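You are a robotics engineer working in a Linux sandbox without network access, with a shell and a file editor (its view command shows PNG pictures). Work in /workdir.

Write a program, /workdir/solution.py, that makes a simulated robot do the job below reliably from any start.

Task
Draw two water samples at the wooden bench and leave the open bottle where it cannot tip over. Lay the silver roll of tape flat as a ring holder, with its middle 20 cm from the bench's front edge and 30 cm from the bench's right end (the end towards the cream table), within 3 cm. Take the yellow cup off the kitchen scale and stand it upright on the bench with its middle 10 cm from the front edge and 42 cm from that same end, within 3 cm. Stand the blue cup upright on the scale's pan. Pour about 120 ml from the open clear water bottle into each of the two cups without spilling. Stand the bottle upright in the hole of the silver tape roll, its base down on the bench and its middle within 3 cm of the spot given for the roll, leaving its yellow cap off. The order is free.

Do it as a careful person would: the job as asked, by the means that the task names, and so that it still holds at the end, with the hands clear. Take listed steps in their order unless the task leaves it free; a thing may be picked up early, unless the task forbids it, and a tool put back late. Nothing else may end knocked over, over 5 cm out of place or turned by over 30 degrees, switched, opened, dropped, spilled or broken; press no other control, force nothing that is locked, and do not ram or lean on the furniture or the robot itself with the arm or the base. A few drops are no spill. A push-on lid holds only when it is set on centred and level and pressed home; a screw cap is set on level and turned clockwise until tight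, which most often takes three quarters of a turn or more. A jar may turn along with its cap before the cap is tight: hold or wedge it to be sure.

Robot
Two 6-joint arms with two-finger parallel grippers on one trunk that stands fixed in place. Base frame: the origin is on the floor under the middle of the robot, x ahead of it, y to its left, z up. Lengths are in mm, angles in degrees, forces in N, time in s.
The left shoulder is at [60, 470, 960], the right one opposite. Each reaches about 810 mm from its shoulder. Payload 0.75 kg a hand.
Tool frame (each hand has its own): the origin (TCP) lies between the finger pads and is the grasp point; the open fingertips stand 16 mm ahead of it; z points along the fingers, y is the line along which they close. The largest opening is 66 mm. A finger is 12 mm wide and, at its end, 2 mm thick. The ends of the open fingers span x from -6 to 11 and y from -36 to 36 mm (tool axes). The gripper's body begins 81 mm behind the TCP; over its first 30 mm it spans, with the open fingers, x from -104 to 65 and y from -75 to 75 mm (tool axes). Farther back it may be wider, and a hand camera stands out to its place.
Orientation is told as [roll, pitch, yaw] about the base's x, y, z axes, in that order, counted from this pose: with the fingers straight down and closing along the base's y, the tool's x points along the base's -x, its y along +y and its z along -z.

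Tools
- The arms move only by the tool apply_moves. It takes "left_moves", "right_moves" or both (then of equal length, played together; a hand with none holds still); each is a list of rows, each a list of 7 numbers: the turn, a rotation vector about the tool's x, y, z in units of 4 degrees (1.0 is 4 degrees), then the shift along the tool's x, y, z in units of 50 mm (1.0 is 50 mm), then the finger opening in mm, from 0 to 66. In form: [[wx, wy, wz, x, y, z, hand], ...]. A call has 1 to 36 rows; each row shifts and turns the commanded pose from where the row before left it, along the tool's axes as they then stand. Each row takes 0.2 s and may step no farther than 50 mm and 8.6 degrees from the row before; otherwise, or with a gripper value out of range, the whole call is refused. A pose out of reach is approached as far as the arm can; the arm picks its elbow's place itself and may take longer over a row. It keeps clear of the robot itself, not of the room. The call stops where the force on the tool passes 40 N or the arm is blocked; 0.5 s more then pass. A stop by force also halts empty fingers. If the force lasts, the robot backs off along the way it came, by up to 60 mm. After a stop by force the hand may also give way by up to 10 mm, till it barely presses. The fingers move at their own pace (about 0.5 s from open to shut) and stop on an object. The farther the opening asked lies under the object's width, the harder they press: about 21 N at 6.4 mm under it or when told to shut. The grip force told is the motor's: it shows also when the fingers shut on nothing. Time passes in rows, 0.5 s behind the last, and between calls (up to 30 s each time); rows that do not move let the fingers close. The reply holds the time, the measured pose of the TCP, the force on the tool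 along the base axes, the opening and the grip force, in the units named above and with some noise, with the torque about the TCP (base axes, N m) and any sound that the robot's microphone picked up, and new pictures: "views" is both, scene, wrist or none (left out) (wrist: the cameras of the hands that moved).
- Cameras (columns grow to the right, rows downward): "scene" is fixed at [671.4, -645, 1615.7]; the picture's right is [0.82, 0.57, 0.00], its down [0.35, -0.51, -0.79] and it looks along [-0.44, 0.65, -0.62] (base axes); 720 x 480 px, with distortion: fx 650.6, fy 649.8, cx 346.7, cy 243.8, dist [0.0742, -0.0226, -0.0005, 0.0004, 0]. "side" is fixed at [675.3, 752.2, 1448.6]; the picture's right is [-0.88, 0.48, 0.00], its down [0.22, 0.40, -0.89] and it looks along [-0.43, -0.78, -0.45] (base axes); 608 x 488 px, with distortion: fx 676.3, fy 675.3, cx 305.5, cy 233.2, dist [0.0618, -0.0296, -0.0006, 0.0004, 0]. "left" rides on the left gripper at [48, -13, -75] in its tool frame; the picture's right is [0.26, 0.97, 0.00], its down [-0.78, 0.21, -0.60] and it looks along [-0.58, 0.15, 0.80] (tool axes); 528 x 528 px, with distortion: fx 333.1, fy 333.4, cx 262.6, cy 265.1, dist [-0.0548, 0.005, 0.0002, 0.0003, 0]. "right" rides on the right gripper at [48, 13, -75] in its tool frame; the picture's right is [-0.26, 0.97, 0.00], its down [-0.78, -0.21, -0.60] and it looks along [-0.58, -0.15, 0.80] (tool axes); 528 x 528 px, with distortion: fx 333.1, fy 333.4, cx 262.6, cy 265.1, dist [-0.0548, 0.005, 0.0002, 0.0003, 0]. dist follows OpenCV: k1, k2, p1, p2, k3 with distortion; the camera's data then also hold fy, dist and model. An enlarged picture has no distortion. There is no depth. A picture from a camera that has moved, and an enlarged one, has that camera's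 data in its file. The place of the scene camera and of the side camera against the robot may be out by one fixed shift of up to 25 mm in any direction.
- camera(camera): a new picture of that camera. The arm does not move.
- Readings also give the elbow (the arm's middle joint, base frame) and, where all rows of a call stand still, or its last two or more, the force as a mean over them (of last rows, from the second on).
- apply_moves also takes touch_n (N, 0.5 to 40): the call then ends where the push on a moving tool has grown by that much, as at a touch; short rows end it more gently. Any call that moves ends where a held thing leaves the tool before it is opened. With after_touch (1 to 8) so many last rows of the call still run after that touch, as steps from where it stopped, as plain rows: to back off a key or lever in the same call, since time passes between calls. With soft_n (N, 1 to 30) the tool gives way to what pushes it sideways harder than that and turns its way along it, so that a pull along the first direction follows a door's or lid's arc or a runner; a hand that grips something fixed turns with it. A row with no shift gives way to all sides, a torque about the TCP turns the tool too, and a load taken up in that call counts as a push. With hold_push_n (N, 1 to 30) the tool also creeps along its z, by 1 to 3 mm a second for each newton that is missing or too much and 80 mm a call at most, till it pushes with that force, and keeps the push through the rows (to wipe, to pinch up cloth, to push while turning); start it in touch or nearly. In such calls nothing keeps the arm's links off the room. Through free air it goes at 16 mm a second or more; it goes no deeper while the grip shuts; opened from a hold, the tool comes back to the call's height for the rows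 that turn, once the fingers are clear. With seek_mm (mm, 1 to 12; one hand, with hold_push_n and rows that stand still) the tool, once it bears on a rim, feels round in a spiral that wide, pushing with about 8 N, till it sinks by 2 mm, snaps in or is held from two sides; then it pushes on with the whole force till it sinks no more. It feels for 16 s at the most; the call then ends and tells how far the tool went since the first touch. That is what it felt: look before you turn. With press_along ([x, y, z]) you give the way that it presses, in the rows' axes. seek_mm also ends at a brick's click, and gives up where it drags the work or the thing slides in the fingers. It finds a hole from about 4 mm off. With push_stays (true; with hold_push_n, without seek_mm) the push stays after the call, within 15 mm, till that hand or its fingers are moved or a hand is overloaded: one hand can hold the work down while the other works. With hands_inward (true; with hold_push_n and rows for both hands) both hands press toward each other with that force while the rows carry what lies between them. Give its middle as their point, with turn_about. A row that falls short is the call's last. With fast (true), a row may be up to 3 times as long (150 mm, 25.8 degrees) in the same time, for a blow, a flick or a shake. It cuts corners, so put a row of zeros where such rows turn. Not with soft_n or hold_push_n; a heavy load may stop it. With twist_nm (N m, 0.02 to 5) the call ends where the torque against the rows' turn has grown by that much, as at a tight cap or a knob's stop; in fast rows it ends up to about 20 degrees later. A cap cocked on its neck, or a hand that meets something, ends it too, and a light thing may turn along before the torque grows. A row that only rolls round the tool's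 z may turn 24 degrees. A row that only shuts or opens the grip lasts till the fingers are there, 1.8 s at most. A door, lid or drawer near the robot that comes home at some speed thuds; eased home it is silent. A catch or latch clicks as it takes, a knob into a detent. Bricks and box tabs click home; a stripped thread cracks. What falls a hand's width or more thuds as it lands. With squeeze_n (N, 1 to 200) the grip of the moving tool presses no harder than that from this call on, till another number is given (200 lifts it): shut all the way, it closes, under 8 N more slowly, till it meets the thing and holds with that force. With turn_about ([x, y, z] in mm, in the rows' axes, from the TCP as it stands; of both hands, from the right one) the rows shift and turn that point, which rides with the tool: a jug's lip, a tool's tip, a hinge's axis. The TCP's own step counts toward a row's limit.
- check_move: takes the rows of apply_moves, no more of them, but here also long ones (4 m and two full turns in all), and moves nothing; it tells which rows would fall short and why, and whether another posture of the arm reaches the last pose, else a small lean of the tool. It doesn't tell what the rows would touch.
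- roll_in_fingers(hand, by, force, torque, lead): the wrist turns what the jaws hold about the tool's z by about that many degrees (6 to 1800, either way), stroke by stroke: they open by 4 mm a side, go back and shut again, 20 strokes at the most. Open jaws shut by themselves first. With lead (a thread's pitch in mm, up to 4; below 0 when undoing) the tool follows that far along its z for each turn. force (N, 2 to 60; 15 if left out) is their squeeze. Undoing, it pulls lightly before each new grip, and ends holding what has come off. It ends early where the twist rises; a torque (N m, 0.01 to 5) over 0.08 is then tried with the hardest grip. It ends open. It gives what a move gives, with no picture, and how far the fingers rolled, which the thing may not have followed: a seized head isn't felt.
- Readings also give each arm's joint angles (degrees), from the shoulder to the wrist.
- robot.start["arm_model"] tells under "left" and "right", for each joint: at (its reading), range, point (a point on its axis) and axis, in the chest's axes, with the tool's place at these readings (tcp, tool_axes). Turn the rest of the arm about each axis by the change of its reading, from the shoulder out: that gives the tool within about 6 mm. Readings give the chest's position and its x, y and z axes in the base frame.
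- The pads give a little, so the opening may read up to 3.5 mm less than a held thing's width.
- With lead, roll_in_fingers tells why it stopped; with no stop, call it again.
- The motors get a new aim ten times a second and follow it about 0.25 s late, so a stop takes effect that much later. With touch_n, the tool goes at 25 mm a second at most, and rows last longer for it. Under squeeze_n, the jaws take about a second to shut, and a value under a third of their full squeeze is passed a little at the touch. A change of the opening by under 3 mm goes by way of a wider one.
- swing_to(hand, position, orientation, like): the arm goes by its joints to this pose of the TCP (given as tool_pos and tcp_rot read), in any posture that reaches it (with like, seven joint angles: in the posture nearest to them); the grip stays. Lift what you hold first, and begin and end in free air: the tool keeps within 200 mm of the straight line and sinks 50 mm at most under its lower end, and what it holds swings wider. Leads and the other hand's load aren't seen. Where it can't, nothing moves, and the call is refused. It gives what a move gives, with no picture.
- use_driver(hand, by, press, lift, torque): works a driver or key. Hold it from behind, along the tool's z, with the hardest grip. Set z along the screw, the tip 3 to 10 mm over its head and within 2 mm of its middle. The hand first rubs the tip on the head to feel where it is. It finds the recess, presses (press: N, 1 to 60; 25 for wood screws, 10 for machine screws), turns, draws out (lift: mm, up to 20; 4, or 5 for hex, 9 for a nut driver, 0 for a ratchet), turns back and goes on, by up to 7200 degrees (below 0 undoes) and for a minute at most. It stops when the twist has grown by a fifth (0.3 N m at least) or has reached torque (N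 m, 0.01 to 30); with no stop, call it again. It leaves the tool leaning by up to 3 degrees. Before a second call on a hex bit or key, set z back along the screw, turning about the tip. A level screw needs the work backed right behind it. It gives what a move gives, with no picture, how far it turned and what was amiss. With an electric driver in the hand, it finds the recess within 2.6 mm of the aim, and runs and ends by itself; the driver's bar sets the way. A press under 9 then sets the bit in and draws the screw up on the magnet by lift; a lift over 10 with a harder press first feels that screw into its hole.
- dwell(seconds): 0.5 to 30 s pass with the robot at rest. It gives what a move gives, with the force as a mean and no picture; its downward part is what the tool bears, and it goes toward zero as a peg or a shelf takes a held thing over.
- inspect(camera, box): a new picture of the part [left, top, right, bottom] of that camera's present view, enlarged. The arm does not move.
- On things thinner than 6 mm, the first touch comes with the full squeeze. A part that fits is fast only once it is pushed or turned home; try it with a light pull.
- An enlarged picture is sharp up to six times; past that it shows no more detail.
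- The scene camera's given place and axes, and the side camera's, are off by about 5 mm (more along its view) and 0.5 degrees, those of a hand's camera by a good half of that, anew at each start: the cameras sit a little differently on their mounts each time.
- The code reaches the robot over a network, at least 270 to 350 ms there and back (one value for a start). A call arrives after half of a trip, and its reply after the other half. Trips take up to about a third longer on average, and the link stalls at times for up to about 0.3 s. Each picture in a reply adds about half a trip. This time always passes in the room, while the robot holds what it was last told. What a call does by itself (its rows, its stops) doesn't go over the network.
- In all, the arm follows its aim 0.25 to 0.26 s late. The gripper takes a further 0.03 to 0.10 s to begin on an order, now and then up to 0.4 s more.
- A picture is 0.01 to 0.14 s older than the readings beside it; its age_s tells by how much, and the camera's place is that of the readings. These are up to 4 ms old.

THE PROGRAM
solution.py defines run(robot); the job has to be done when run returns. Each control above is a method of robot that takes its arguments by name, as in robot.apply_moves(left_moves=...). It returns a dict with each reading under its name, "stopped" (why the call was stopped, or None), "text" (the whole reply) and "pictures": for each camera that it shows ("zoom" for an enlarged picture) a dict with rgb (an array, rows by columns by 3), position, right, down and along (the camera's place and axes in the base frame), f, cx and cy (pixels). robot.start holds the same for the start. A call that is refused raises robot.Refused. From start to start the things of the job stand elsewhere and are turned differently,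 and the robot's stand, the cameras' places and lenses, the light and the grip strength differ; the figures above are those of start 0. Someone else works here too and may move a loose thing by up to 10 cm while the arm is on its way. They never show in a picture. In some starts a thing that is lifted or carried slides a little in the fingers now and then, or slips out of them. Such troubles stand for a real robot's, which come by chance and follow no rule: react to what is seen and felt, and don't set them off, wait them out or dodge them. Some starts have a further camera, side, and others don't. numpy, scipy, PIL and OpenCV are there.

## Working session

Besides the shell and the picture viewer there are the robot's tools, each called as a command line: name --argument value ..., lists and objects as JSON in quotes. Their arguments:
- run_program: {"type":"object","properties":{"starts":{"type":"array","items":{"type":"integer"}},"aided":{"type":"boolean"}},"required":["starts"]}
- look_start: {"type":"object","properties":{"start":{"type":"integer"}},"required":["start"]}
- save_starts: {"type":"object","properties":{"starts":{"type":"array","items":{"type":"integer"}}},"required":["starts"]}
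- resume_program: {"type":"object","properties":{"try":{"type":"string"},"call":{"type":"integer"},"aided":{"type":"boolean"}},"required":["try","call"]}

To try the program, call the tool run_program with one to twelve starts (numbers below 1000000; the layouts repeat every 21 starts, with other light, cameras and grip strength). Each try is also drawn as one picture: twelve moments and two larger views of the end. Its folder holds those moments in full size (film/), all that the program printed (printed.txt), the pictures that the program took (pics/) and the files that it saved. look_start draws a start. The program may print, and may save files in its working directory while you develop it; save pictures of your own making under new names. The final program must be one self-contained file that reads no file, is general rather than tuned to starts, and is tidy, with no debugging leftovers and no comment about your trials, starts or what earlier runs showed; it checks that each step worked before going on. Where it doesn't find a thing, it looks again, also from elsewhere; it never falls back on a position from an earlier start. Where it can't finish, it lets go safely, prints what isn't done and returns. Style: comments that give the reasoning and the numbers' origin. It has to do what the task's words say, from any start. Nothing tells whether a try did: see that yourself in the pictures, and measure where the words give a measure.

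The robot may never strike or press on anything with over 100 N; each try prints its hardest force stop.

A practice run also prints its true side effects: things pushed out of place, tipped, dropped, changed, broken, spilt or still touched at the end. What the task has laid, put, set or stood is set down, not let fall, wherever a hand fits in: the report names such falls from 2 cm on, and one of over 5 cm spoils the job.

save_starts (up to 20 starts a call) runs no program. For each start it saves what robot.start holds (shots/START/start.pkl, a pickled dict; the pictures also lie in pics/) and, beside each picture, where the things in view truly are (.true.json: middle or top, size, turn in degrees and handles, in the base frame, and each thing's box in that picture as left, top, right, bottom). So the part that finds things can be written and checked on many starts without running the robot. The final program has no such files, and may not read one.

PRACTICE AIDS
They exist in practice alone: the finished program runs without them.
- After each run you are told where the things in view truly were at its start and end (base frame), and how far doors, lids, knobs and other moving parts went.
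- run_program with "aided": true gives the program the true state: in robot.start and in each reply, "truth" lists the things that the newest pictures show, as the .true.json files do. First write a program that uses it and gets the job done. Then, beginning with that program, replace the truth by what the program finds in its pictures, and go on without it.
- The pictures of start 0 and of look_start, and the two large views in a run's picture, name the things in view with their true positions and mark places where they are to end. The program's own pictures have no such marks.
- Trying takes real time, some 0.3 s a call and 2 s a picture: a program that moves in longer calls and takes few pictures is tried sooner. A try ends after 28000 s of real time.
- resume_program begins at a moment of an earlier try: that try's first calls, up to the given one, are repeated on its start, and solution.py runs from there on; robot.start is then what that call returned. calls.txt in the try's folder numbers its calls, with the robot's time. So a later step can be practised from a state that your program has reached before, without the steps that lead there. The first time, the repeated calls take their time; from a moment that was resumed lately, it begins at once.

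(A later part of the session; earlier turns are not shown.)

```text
truly, parts that move: force gauge power button slides from 0 (shut) to 2 (open) mm: -0 at the start, -0 to -0 on the way, -0 at the end; force gauge anvil slides from 0 (shut) to 12 (open) mm: -0 at the start, -0 to -0 on the way, -0 at the end; force gauge zero button slides from 0 (shut) to 2 (open) mm: -0 at the start, -0 to -0 on the way, -0 at the end; kitchen scale tare button slides from 0 (shut) to 2 (open) mm: -0 at the start, -0 to -0 on the way, -0 at the end; right side bench drawer slides from 0 (shut) to 415 (open) mm: 0 at the start, 0 to 0 on the way, 0 at the end; cell charger back contact spring slides from 0 (shut) to 5 (open) mm: -0 at the start, -0 to -0 on the way, -0 at the end; spray bottle trigger turns from 0 (shut) to 20 (open) degrees: -0 at the start, -0 to -0 on the way, -0 at the end; cell charger front contact spring slides from 0 (shut) to 5 (open) mm: -0 at the start, -0 to -0 on the way, -0 at the end
Going back a step: the roll is not where it was.
The yellow cup holds 128 ml.
Stopped: the left arm can't reach where it has to go.
Stopped: the left arm can't reach where it has to go.
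Stopped: there is no free way for what the hand holds.
Stopped: the left arm can't reach where it has to go.
The left hand still holds the yellow cup.
Going back a step: stopped in row 4 (left hand): the force on the tool passed its limit at 40 N (the readings are from after the stop); the commanded pose is now the measured one.
Going back a step: stopped in row 4 (left hand): the force on the tool passed its limit at 40 N (the readings are from after the stop); the commanded pose is now the measured one.
Stopped: the left arm can't reach where it has to go.
Stopped: the left arm can't reach where it has to go.
Stopped: there is no free way for what the hand holds.
Stopped: stopped in row 4 (left hand): the force on the tool passed its limit at 40 N (the readings are from after the stop); the commanded pose is now the measured one.
The left hand still holds the yellow cup.
Not done: stand the yellow cup at its spot; stand the blue cup on the scale; fill the blue cup; take the hands clear.

start 507: the program ran to its end; ended at 449 s after 272 calls; force stops 0; side effects: none; picture: runs/030_start507/film.png
truly, at the start (base frame, mm): duct tape middle [323.0, -190.0, 924.0], turned -28.0 degrees; side bench top top [573.0, 250.0, 900.0], turned -90.0 degrees; plastic cup middle [448.0, 70.0, 968.0], turned -90.0 degrees; plastic cup middle [290.0, 40.0, 950.0], turned -90.0 degrees; kitchen scale pan top [468.0, 70.0, 918.0], turned -90.0 degrees; full water bottle middle [493.0, -69.0, 1006.0], turned -71.0 degrees; force gauge power button middle [313.0, 391.0, 942.0], slid to -0.0 (shut 0.0, open 2.0); force gauge anvil middle [406.0, 373.0, 961.0], slid to -0.0 (shut 0.0, open 12.0); force gauge zero button middle [317.0, 341.0, 942.0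], slid to -0.0 (shut 0.0, open 2.0); force gauge middle [370.0, 370.0, 924.0], turned -86.0 degrees; microfibre cloth middle [391.0, 699.0, 903.0]; bolt middle [540.0, 310.0, 909.0], turned -80.0 degrees; rechargeable cell middle [371.0, 195.0, 905.0], turned -86.0 degrees; rechargeable cell middle [416.0, 195.0, 905.0], turned -97.0 degrees; lid middle [300.0, 150.0, 906.0], turned -90.0 degrees; sponge middle [620.0, 409.0, 916.0]
truly, at the end (base frame, mm): duct tape middle [449.0, -200.0, 924.0], turned -2.0 degrees; side bench top top [573.0, 250.0, 900.0], turned -90.0 degrees; plastic cup middle [351.0, -79.0, 950.0], turned -85.0 degrees; plastic cup middle [469.0, 68.0, 968.0], turned -70.0 degrees; kitchen scale pan top [468.0, 70.0, 918.0], turned -90.0 degrees; full water bottle middle [447.0, -199.0, 1006.0], turned -70.0 degrees; force gauge power button middle [313.0, 391.0, 942.0], slid to -0.0 (shut 0.0, open 2.0); force gauge anvil middle [406.0, 373.0, 961.0], slid to -0.0 (shut 0.0, open 12.0); force gauge zero button middle [317.0, 341.0, 942.0], slid to -0.0 (shut 0.0, open 2.0); force gauge middle [370.0, 370.0, 924.0], turned -86.0 degrees; microfibre cloth middle [391.0, 699.0, 903.0]; rechargeable cell middle [371.0, 195.0, 905.0], turned -86.0 degrees; bolt middle [540.0, 310.0, 909.0], turned -80.0 degrees; rechargeable cell middle [416.0, 195.0, 905.0], turned -97.0 degrees; lid middle [300.0, 150.0, 906.0], turned -90.0 degrees; sponge middle [620.0, 409.0, 916.0]
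truly, parts that move: force gauge power button slides from 0 (shut) to 2 (open) mm: -0 at the start, -0 to -0 on the way, -0 at the end; force gauge anvil slides from 0 (shut) to 12 (open) mm: -0 at the start, -0 to -0 on the way, -0 at the end; force gauge zero button slides from 0 (shut) to 2 (open) mm: -0 at the start, -0 to -0 on the way, -0 at the end; kitchen scale tare button slides from 0 (shut) to 2 (open) mm: -0 at the start, -0 to -0 on the way, -0 at the end; right side bench drawer slides from 0 (shut) to 415 (open) mm: 0 at the start, 0 to 0 on the way, 0 at the end; cell charger front contact spring slides from 0 (shut) to 5 (open) mm: -0 at the start, -0 to -0 on the way, -0 at the end; cell charger back contact spring slides from 0 (shut) to 5 (open) mm: -0 at the start, -0 to -0 on the way, -0 at the end; spray bottle trigger turns from 0 (shut) to 20 (open) degrees: -0 at the start, -0 to -0 on the way, -0 at the end
Going back a step: the roll is not where it was.
The yellow cup holds 122 ml.
The blue cup holds 117 ml.
The job is done.

start 508: the program ran to its end; ended at 434 s after 263 calls; force stops 0; side effects: none; picture: runs/030_start508/film.png
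truly, at the start (base frame, mm): duct tape middle [292.0, -217.0, 924.0], turned 94.0 degrees; plastic cup middle [448.0, 70.0, 968.0], turned -90.0 degrees; plastic cup middle [290.0, 40.0, 950.0], turned -90.0 degrees; kitchen scale pan top [468.0, 70.0, 918.0], turned -90.0 degrees; full water bottle middle [496.0, -65.0, 1006.0], turned 173.0 degrees; force gauge power button middle [313.0, 391.0, 942.0], slid to -0.0 (shut 0.0, open 2.0); force gauge anvil middle [406.0, 373.0, 961.0], slid to -0.0 (shut 0.0, open 12.0); force gauge zero button middle [317.0, 341.0, 942.0], slid to -0.0 (shut 0.0, open 2.0); force gauge middle [370.0, 370.0, 924.0], turned -86.0 degrees; microfibre cloth middle [391.0, 699.0, 903.0]; rechargeable cell middle [371.0, 195.0, 905.0], turned -86.0 degrees; rechargeable cell middle [416.0, 195.0, 905.0], turned -97.0 degrees; sponge middle [620.0, 409.0, 916.0]; lid middle [300.0, 150.0, 906.0], turned -90.0 degrees; nut middle [540.0, 245.0, 904.0], turned -30.0 degrees
truly, at the end (base frame, mm): duct tape middle [450.0, -199.0, 924.0], turned 81.0 degrees; plastic cup middle [353.0, -81.0, 950.0], turned -102.0 degrees; plastic cup middle [469.0, 70.0, 968.0], turned -70.0 degrees; kitchen scale pan top [468.0, 70.0, 918.0], turned -90.0 degrees; full water bottle middle [450.0, -198.0, 1006.0], turned 179.0 degrees; force gauge anvil middle [406.0, 373.0, 961.0], slid to -0.0 (shut 0.0, open 12.0); force gauge zero button middle [317.0, 341.0, 942.0], slid to -0.0 (shut 0.0, open 2.0); force gauge middle [370.0, 370.0, 924.0], turned -86.0 degrees; rechargeable cell middle [371.0, 195.0, 905.0], turned -86.0 degrees; rechargeable cell middle [416.0, 195.0, 905.0], turned -97.0 degrees; lid middle [300.0, 150.0, 906.0], turned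 -90.0 degrees; sponge middle [620.0, 409.0, 916.0]; nut middle [540.0, 245.0, 904.0], turned -30.0 degrees
truly, parts that move: force gauge power button slides from 0 (shut) to 2 (open) mm: -0 at the start, -0 to -0 on the way, -0 at the end; force gauge anvil slides from 0 (shut) to 12 (open) mm: -0 at the start, -0 to -0 on the way, -0 at the end; force gauge zero button slides from 0 (shut) to 2 (open) mm: -0 at the start, -0 to -0 on the way, -0 at the end; kitchen scale tare button slides from 0 (shut) to 2 (open) mm: -0 at the start, -0 to -0 on the way, -0 at the end; right side bench drawer slides from 0 (shut) to 415 (open) mm: 0 at the start, 0 to 0 on the way, 0 at the end; cell charger front contact spring slides from 0 (shut) to 5 (open) mm: -0 at the start, -0 to -0 on the way, -0 at the end; cell charger back contact spring slides from 0 (shut) to 5 (open) mm: -0 at the start, -0 to -0 on the way, -0 at the end; spray bottle trigger turns from 0 (shut) to 20 (open) degrees: -0 at the start, -0 to -0 on the way, -0 at the end
The yellow cup holds 116 ml.
The blue cup holds 118 ml.
The job is done.

start 509: the program ran to its end; ended at 450 s after 264 calls; force stops 0; side effects: none; picture: runs/030_start509/film.png
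truly, at the start (base frame, mm): duct tape middle [388.0, -164.0, 924.0], turned -80.0 degrees; side bench top top [623.0, 300.0, 900.0], turned -90.0 degrees; plastic cup middle [498.0, 120.0, 968.0], turned -90.0 degrees; plastic cup middle [340.0, 78.0, 950.0], turned -92.0 degrees; kitchen scale pan top [518.0, 120.0, 918.0], turned -90.0 degrees; full water bottle middle [545.0, -30.0, 1006.0], turned 96.0 degrees; force gauge power button middle [363.0, 441.0, 942.0], slid to -0.0 (shut 0.0, open 2.0); force gauge zero button middle [367.0, 391.0, 942.0], slid to -0.0 (shut 0.0, open 2.0); force gauge anvil middle [456.0, 423.0, 961.0], slid to -0.0 (shut 0.0, open 12.0); force gauge middle [420.0, 420.0, 924.0], turned -86.0 degrees; rechargeable cell middle [421.0, 245.0, 905.0], turned -86.0 degrees; lid middle [350.0, 200.0, 906.0], turned -90.0 degrees; rechargeable cell middle [466.0, 245.0, 905.0], turned -97.0 degrees; bolt middle [590.0, 360.0, 909.0], turned -80.0 degrees; microfibre cloth middle [441.0, 749.0, 903.0]; nut middle [590.0, 295.0, 904.0], turned -30.0 degrees
truly, at the end (base frame, mm): duct tape middle [499.0, -150.0, 924.0], turned -93.0 degrees; side bench top top [623.0, 300.0, 900.0], turned -90.0 degrees; plastic cup middle [400.0, -30.0, 950.0], turned -81.0 degrees; plastic cup middle [509.0, 115.0, 968.0], turned -89.0 degrees; kitchen scale pan top [518.0, 120.0, 918.0], turned -90.0 degrees; full water bottle middle [494.0, -153.0, 1006.0], turned 122.0 degrees; force gauge power button middle [363.0, 441.0, 942.0], slid to -0.0 (shut 0.0, open 2.0); force gauge zero button middle [367.0, 391.0, 942.0], slid to -0.0 (shut 0.0, open 2.0); force gauge anvil middle [456.0, 423.0, 961.0], slid to -0.0 (shut 0.0, open 12.0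); force gauge middle [420.0, 420.0, 924.0], turned -86.0 degrees; rechargeable cell middle [421.0, 245.0, 905.0], turned -86.0 degrees; lid middle [350.0, 200.0, 906.0], turned -90.0 degrees; rechargeable cell middle [466.0, 245.0, 905.0], turned -97.0 degrees; bolt middle [590.0, 360.0, 909.0], turned -80.0 degrees; microfibre cloth middle [441.0, 749.0, 903.0]; nut middle [590.0, 295.0, 904.0], turned -30.0 degrees
truly, parts that move: force gauge power button slides from 0 (shut) to 2 (open) mm: -0 at the start, -0 to -0 on the way, -0 at the end; force gauge zero button slides from 0 (shut) to 2 (open) mm: -0 at the start, -0 to -0 on the way, -0 at the end; force gauge anvil slides from 0 (shut) to 12 (open) mm: -0 at the start, -0 to -0 on the way, -0 at the end; kitchen scale tare button slides from 0 (shut) to 2 (open) mm: -0 at the start, -0 to -0 on the way, -0 at the end; cell charger front contact spring slides from 0 (shut) to 5 (open) mm: -0 at the start, -0 to -0 on the way, -0 at the end; cell charger back contact spring slides from 0 (shut) to 5 (open) mm: -0 at the start, -0 to -0 on the way, -0 at the end; spray bottle trigger turns from 0 (shut) to 20 (open) degrees: -0 at the start, -0 to -0 on the way, -0 at the end
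The yellow cup holds 115 ml.
The blue cup holds 123 ml.
The job is done.

start 510: the program ran to its end; ended at 429 s after 263 calls; force stops 0; side effects: none; picture: runs/030_start510/film.png
truly, at the start (base frame, mm): duct tape middle [372.0, -224.0, 924.0], turned -10.0 degrees; side bench top top [623.0, 250.0, 900.0], turned -90.0 degrees; plastic cup middle [498.0, 70.0, 968.0], turned -90.0 degrees; plastic cup middle [331.0, 29.0, 950.0], turned 101.0 degrees; kitchen scale pan top [518.0, 70.0, 918.0], turned -90.0 degrees; full water bottle middle [543.0, -77.0, 1006.0], turned 119.0 degrees; force gauge power button middle [363.0, 391.0, 942.0], slid to -0.0 (shut 0.0, open 2.0); force gauge zero button middle [367.0, 341.0, 942.0], slid to -0.0 (shut 0.0, open 2.0); force gauge anvil middle [456.0, 373.0, 961.0], slid to -0.0 (shut 0.0, open 12.0); force gauge middle [420.0, 370.0, 924.0], turned -86.0 degrees; microfibre cloth middle [441.0, 699.0, 903.0]; rechargeable cell middle [421.0, 195.0, 905.0], turned -86.0 degrees; rechargeable cell middle [466.0, 195.0, 905.0], turned -97.0 degrees; lid middle [350.0, 150.0, 906.0], turned -90.0 degrees; bolt middle [590.0, 310.0, 909.0], turned -80.0 degrees; sponge middle [670.0, 409.0, 916.0]
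truly, at the end (base frame, mm): duct tape middle [499.0, -197.0, 924.0], turned -14.0 degrees; side bench top top [623.0, 250.0, 900.0], turned -90.0 degrees; plastic cup middle [405.0, -78.0, 950.0], turned -89.0 degrees; plastic cup middle [520.0, 69.0, 968.0], turned 132.0 degrees; kitchen scale pan top [518.0, 70.0, 918.0], turned -90.0 degrees; full water bottle middle [499.0, -198.0, 1006.0], turned 123.0 degrees; force gauge power button middle [363.0, 391.0, 942.0], slid to -0.0 (shut 0.0, open 2.0); force gauge zero button middle [367.0, 341.0, 942.0], slid to -0.0 (shut 0.0, open 2.0); force gauge anvil middle [456.0, 373.0, 961.0], slid to -0.0 (shut 0.0, open 12.0); force gauge middle [420.0, 370.0, 924.0], turned -86.0 degrees; microfibre cloth middle [441.0, 699.0, 903.0]; rechargeable cell middle [421.0, 195.0, 905.0], turned -86.0 degrees; rechargeable cell middle [466.0, 195.0, 905.0], turned -97.0 degrees; lid middle [350.0, 150.0, 906.0], turned -90.0 degrees; bolt middle [590.0, 310.0, 909.0], turned -80.0 degrees; nut middle [590.0, 245.0, 904.0], turned -30.0 degrees
truly, parts that move: force gauge power button slides from 0 (shut) to 2 (open) mm: -0 at the start, -0 to -0 on the way, -0 at the end; force gauge zero button slides from 0 (shut) to 2 (open) mm: -0 at the start, -0 to -0 on the way, -0 at the end; force gauge anvil slides from 0 (shut) to 12 (open) mm: -0 at the start, -0 to -0 on the way, -0 at the end; kitchen scale tare button slides from 0 (shut) to 2 (open) mm: -0 at the start, -0 to -0 on the way, -0 at the end; cell charger front contact spring slides from 0 (shut) to 5 (open) mm: -0 at the start, -0 to -0 on the way, -0 at the end; cell charger back contact spring slides from 0 (shut) to 5 (open) mm: -0 at the start, -0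 to -0 on the way, -0 at the end; spray bottle trigger turns from 0 (shut) to 20 (open) degrees: -0 at the start, -0 to -0 on the way, -0 at the end
The yellow cup holds 121 ml.
Going back a step: the yellow cup has slipped.
The blue cup holds 123 ml.
The job is done.

start 511: the program ran to its end; ended at 449 s after 277 calls; force stops 0; side effects: none; picture: runs/030_start511/film.png
truly, at the start (base frame, mm): duct tape middle [413.0, -209.0, 924.0], turned -171.0 degrees; side bench top top [623.0, 250.0, 900.0], turned -90.0 degrees; plastic cup middle [498.0, 70.0, 968.0], turned -90.0 degrees; plastic cup middle [336.0, 36.0, 950.0], turned -1.0 degrees; full water bottle middle [538.0, -78.0, 1006.0], turned 25.0 degrees; force gauge power button middle [363.0, 391.0, 942.0], slid to -0.0 (shut 0.0, open 2.0); force gauge zero button middle [367.0, 341.0, 942.0], slid to -0.0 (shut 0.0, open 2.0); force gauge anvil middle [456.0, 373.0, 961.0], slid to -0.0 (shut 0.0, open 12.0); force gauge middle [420.0, 370.0, 924.0], turned -86.0 degrees; microfibre cloth middle [441.0, 699.0, 903.0]; rechargeable cell middle [421.0, 195.0, 905.0], turned -86.0 degrees; lid middle [350.0, 150.0, 906.0], turned -90.0 degrees; rechargeable cell middle [466.0, 195.0, 905.0], turned -97.0 degrees; bolt middle [590.0, 310.0, 909.0], turned -80.0 degrees; left side bench drawer middle [496.0, 579.0, 778.0], slid to 0.0 (shut 0.0, open 415.0); nut middle [590.0, 245.0, 904.0], turned -30.0 degrees
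truly, at the end (base frame, mm): duct tape middle [500.0, -198.0, 924.0], turned -170.0 degrees; side bench top top [623.0, 250.0, 900.0], turned -90.0 degrees; plastic cup middle [401.0, -81.0, 950.0], turned -114.0 degrees; plastic cup middle [518.0, 70.0, 968.0], turned 16.0 degrees; kitchen scale pan top [518.0, 70.0, 918.0], turned -90.0 degrees; full water bottle middle [503.0, -200.0, 1006.0], turned 21.0 degrees; force gauge power button middle [363.0, 391.0, 942.0], slid to -0.0 (shut 0.0, open 2.0); force gauge zero button middle [367.0, 341.0, 942.0], slid to -0.0 (shut 0.0, open 2.0); force gauge anvil middle [456.0, 373.0, 961.0], slid to -0.0 (shut 0.0, open 12.0); force gauge middle [420.0, 370.0, 924.0], turned -86.0 degrees; microfibre cloth middle [441.0, 699.0, 903.0]; rechargeable cell middle [421.0, 195.0, 905.0], turned -86.0 degrees; rechargeable cell middle [466.0, 195.0, 905.0], turned -97.0 degrees; lid middle [350.0, 150.0, 906.0], turned -90.0 degrees; bolt middle [590.0, 310.0, 909.0], turned -80.0 degrees; left side bench drawer middle [496.0, 579.0, 778.0], slid to 0.0 (shut 0.0, open 415.0)
truly, parts that move: force gauge power button slides from 0 (shut) to 2 (open) mm: -0 at the start, -0 to -0 on the way, -0 at the end; force gauge zero button slides from 0 (shut) to 2 (open) mm: -0 at the start, -0 to -0 on the way, -0 at the end; force gauge anvil slides from 0 (shut) to 12 (open) mm: -0 at the start, -0 to -0 on the way, -0 at the end; left side bench drawer slides from 0 (shut) to 415 (open) mm: 0 at the start, 0 to 0 on the way, 0 at the end; kitchen scale tare button slides from 0 (shut) to 2 (open) mm: -0 at the start, -0 to -0 on the way, -0 at the end; right side bench drawer slides from 0 (shut) to 415 (open) mm: 0 at the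 start, 0 to 0 on the way, 0 at the end; cell charger front contact spring slides from 0 (shut) to 5 (open) mm: -0 at the start, -0 to -0 on the way, -0 at the end; cell charger back contact spring slides from 0 (shut) to 5 (open) mm: -0 at the start, -0 to -0 on the way, -0 at the end
The yellow cup holds 127 ml.
The blue cup holds 124 ml.
The job is done.
```

View /workdir/runs/030_start500/film.png

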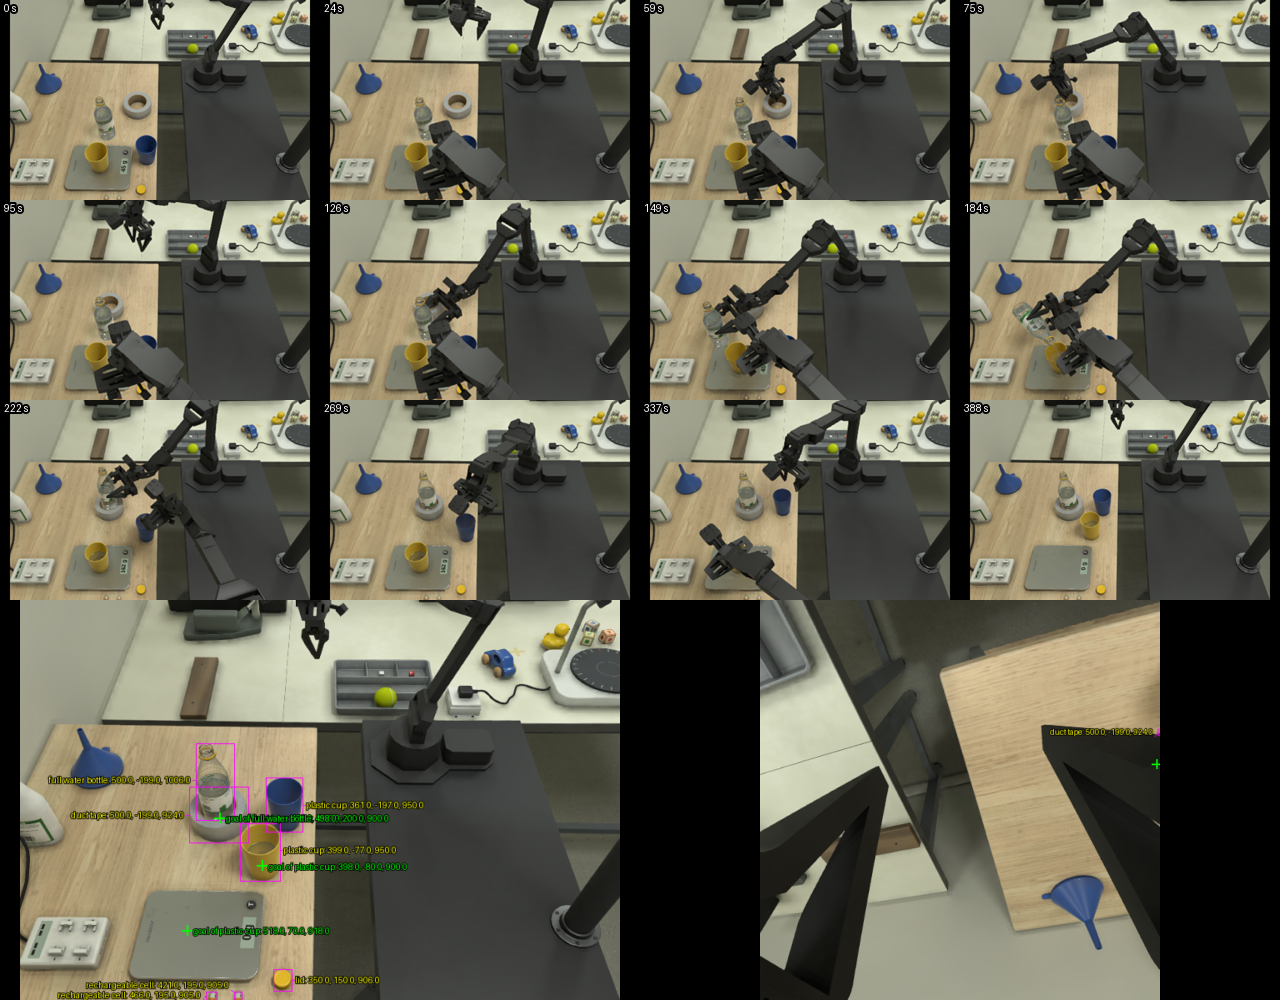

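View /workdir/runs/030_start506/film.png

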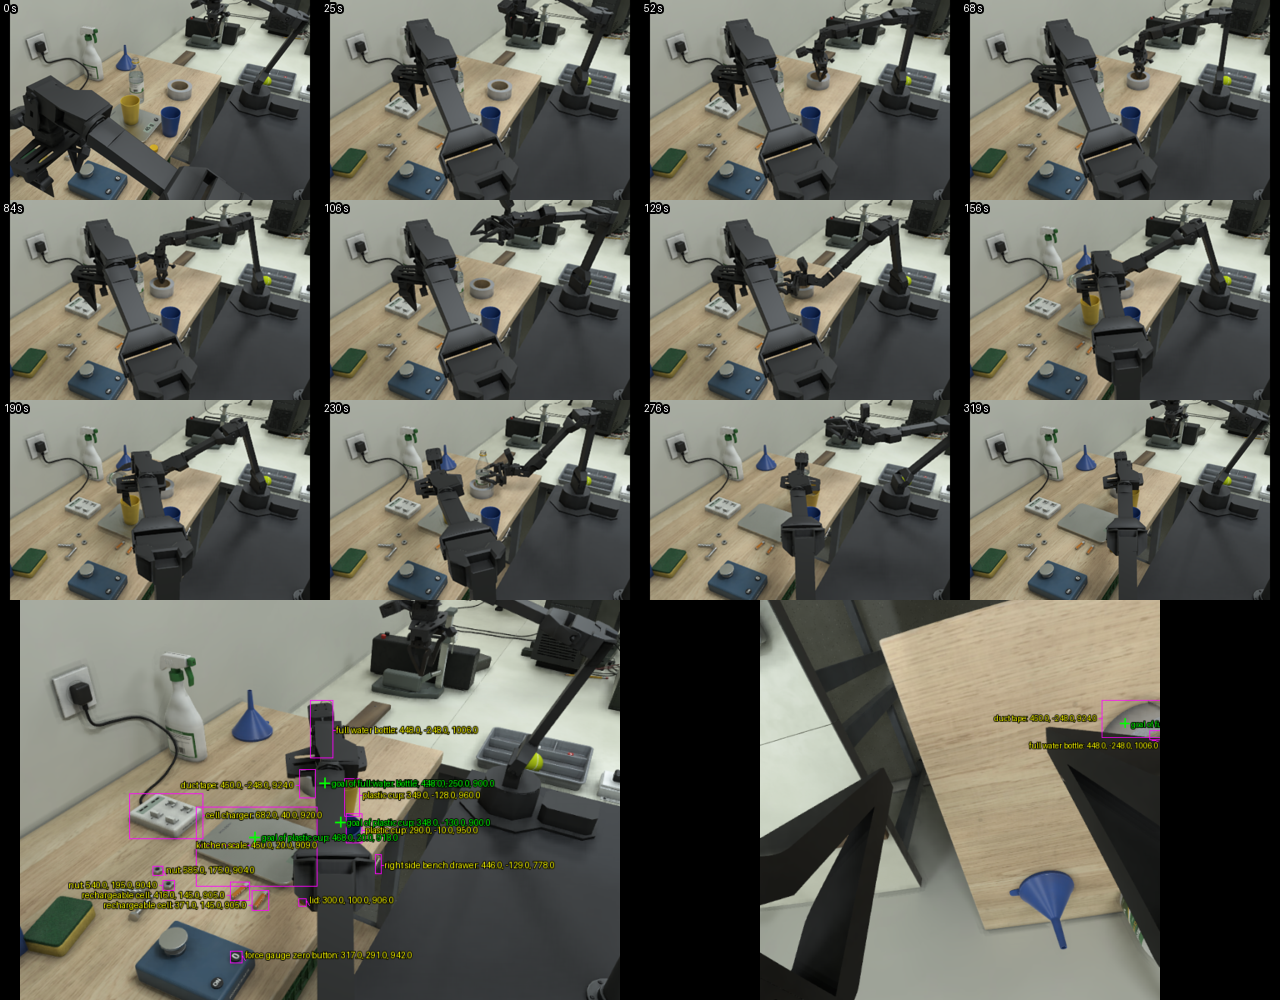

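```bash
cd /workdir/dev; ls ../runs/030_start500 ../runs/030_start500/pics | head -100 | tr '\n' ' '
```

```text
../runs/030_start500: calls.txt film film.png pics printed.txt solution.py  ../runs/030_start500/pics: 000_left.json 000_left.png 000_right.json 000_right.png 000_scene.json 000_scene.png 000_side.json 000_side.png 001_zoom.json 001_zoom.png 002_zoom.json 002_zoom.png 005_right.json 005_right.png 008_left.json 008_left.png 010_left.json 010_left.png 013_right.json 013_right.png 017_right.json 017_right.png 021_zoom.json 021_zoom.png 022_zoom.json 022_zoom.png 023_right.json 023_right.png 026_zoom.json 026_zoom.png 027_zoom.json 027_zoom.png 028_right.json 028_right.png 034_zoom.json 034_zoom.png 035_zoom.json 035_zoom.png 037_right.json 037_right.png 040_zoom.json 040_zoom.png 041_zoom.json 041_zoom.png 042_right.json 042_right.png 054_zoom.json 054_zoom.png 055_zoom.json 055_zoom.png 056_right.json 056_right.png 065_zoom.json 065_zoom.png 066_zoom.json 066_zoom.png 067_right.json 067_right.png 069_zoom.json 069_zoom.png 070_zoom.json 070_zoom.png 071_right.json 071_right.png 074_zoom.json 074_zoom.png 075_zoom.json 075_zoom.png 076_right.json 076_right.png 086_zoom.json 086_zoom.png 087_zoom.json 087_zoom.png 088_left.json 088_left.png 089_zoom.json 089_zoom.png 092_zoom.json 092_zoom.png 093_zoom.json 093_zoom.png 094_right.json 094_right.png 096_zoom.json 096_zoom.png 097_zoom.json 097_zoom.png 098_left.json 098_left.png 100_right.json 
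```

```bash
cd /workdir/dev; ls; wc -l p*.py
```

```text
a.txt
b.txt
batch.py
bench_survey.py
bs2.py
build.py
cal1.py
cal2.py
cal3.pkl
cal3.py
cal4.py
calls.py
cam0.py
crops.pkl
dbg.py
desync.py
e1.py
e10.py
e11.py
e2.py
e3.py
e4.py
e5.py
e6.py
e7.py
e8.py
e9.py
ed.py
fing.py
force_a.py
force_b.py
force_c.py
gb
grab
grab.py
grab2
grab2.py
grab_b.py
lib0.py
lreplay.py
m.png
mk.sh
mock.py
mont.py
o_00.png
o_01.png
o_02.png
o_03.png
o_04.png
o_05.png
o_06.png
o_07.png
o_08.png
o_09.png
o_10.png
o_11.png
o_12.png
o_13.png
o_14.png
o_15.png
o_16.png
o_17.png
o_18.png
o_19.png
o_20.png
o_21.png
o_22.png
o_23.png
o_24.png
o_pre2_00.png
o_pre2_01.png
o_pre2_02.png
o_pre2_03.png
o_pre2_04.png
o_pre2_05.png
o_pre2_06.png
o_pre2_07.png
o_pre2_08.png
o_pre2_09.png
o_pre2_10.png
o_pre2_11.png
o_pre2_12.png
o_pre2_13.png
o_pre2_14.png
o_pre2_15.png
o_pre2_16.png
o_pre2_17.png
o_pre2_18.png
o_pre2_19.png
o_pre2_20.png
o_pre2_21.png
o_pre2_22.png
o_pre2_23.png
o_pre2_24.png
o_pre5_00.png
o_pre5_01.png
o_pre5_02.png
o_pre5_03.png
o_pre5_04.png
o_pre5_05.png
o_pre5_06.png
o_pre5_07.png
o_pre5_08.png
o_pre5_09.png
o_pre5_10.png
o_pre5_11.png
o_pre5_12.png
o_pre5_13.png
o_pre5_14.png
o_pre5_15.png
o_pre5_16.png
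o_pre5_17.png
o_pre5_18.png
o_pre5_19.png
o_pre5_20.png
o_pre5_21.png
o_pre5_22.png
o_pre5_23.png
o_pre5_24.png
o_r2_18.png
o_r2_19.png
o_r2_20.png
o_r4_18.png
o_r4_19.png
o_r4_20.png
o_r5_18.png
o_r5_19.png
o_r5_20.png
o_scene.png
o_side.png
o_x0.png
o_x1.png
o_x2.png
o_x3.png
o_x4.png
o_x5.png
o_x6.png
o_x7.png
o_x8.png
odd.sh
old020
old024
old025
old026
old030
p1_geom.py
p2_vision.py
p3_world.py
p4_arm.py
p5_eyes.py
p6_job.py
p7_job.py
probe_cal.py
probe_cross.py
probe_survey.py
replay.py
rp
scene_a.png
scene_b.png
short.sh
snap.py
solution_016.py
stat.py
t1.py
t2.py
t3.py
t_fing.py
t_fit.py
t_hold.py
t_init.py
t_lag.py
t_lag2.py
t_lag3.py
t_lag4.py
t_lag5.py
t_lag6.py
t_ocr.py
t_ocr2.py
t_ocr3.py
t_ocr4.py
t_prof.py
t_seat.py
t_sw.py
t_x.py
tab.py
tail.py
v1.py
w19_2.pkl
w19_5.pkl
   222 p1_geom.py
   311 p2_vision.py
   464 p3_world.py
   287 p4_arm.py
    85 p5_eyes.py
   349 p6_job.py
   343 p7_job.py
    67 probe_cal.py
    38 probe_cross.py
    14 probe_survey.py
  2180 total
```

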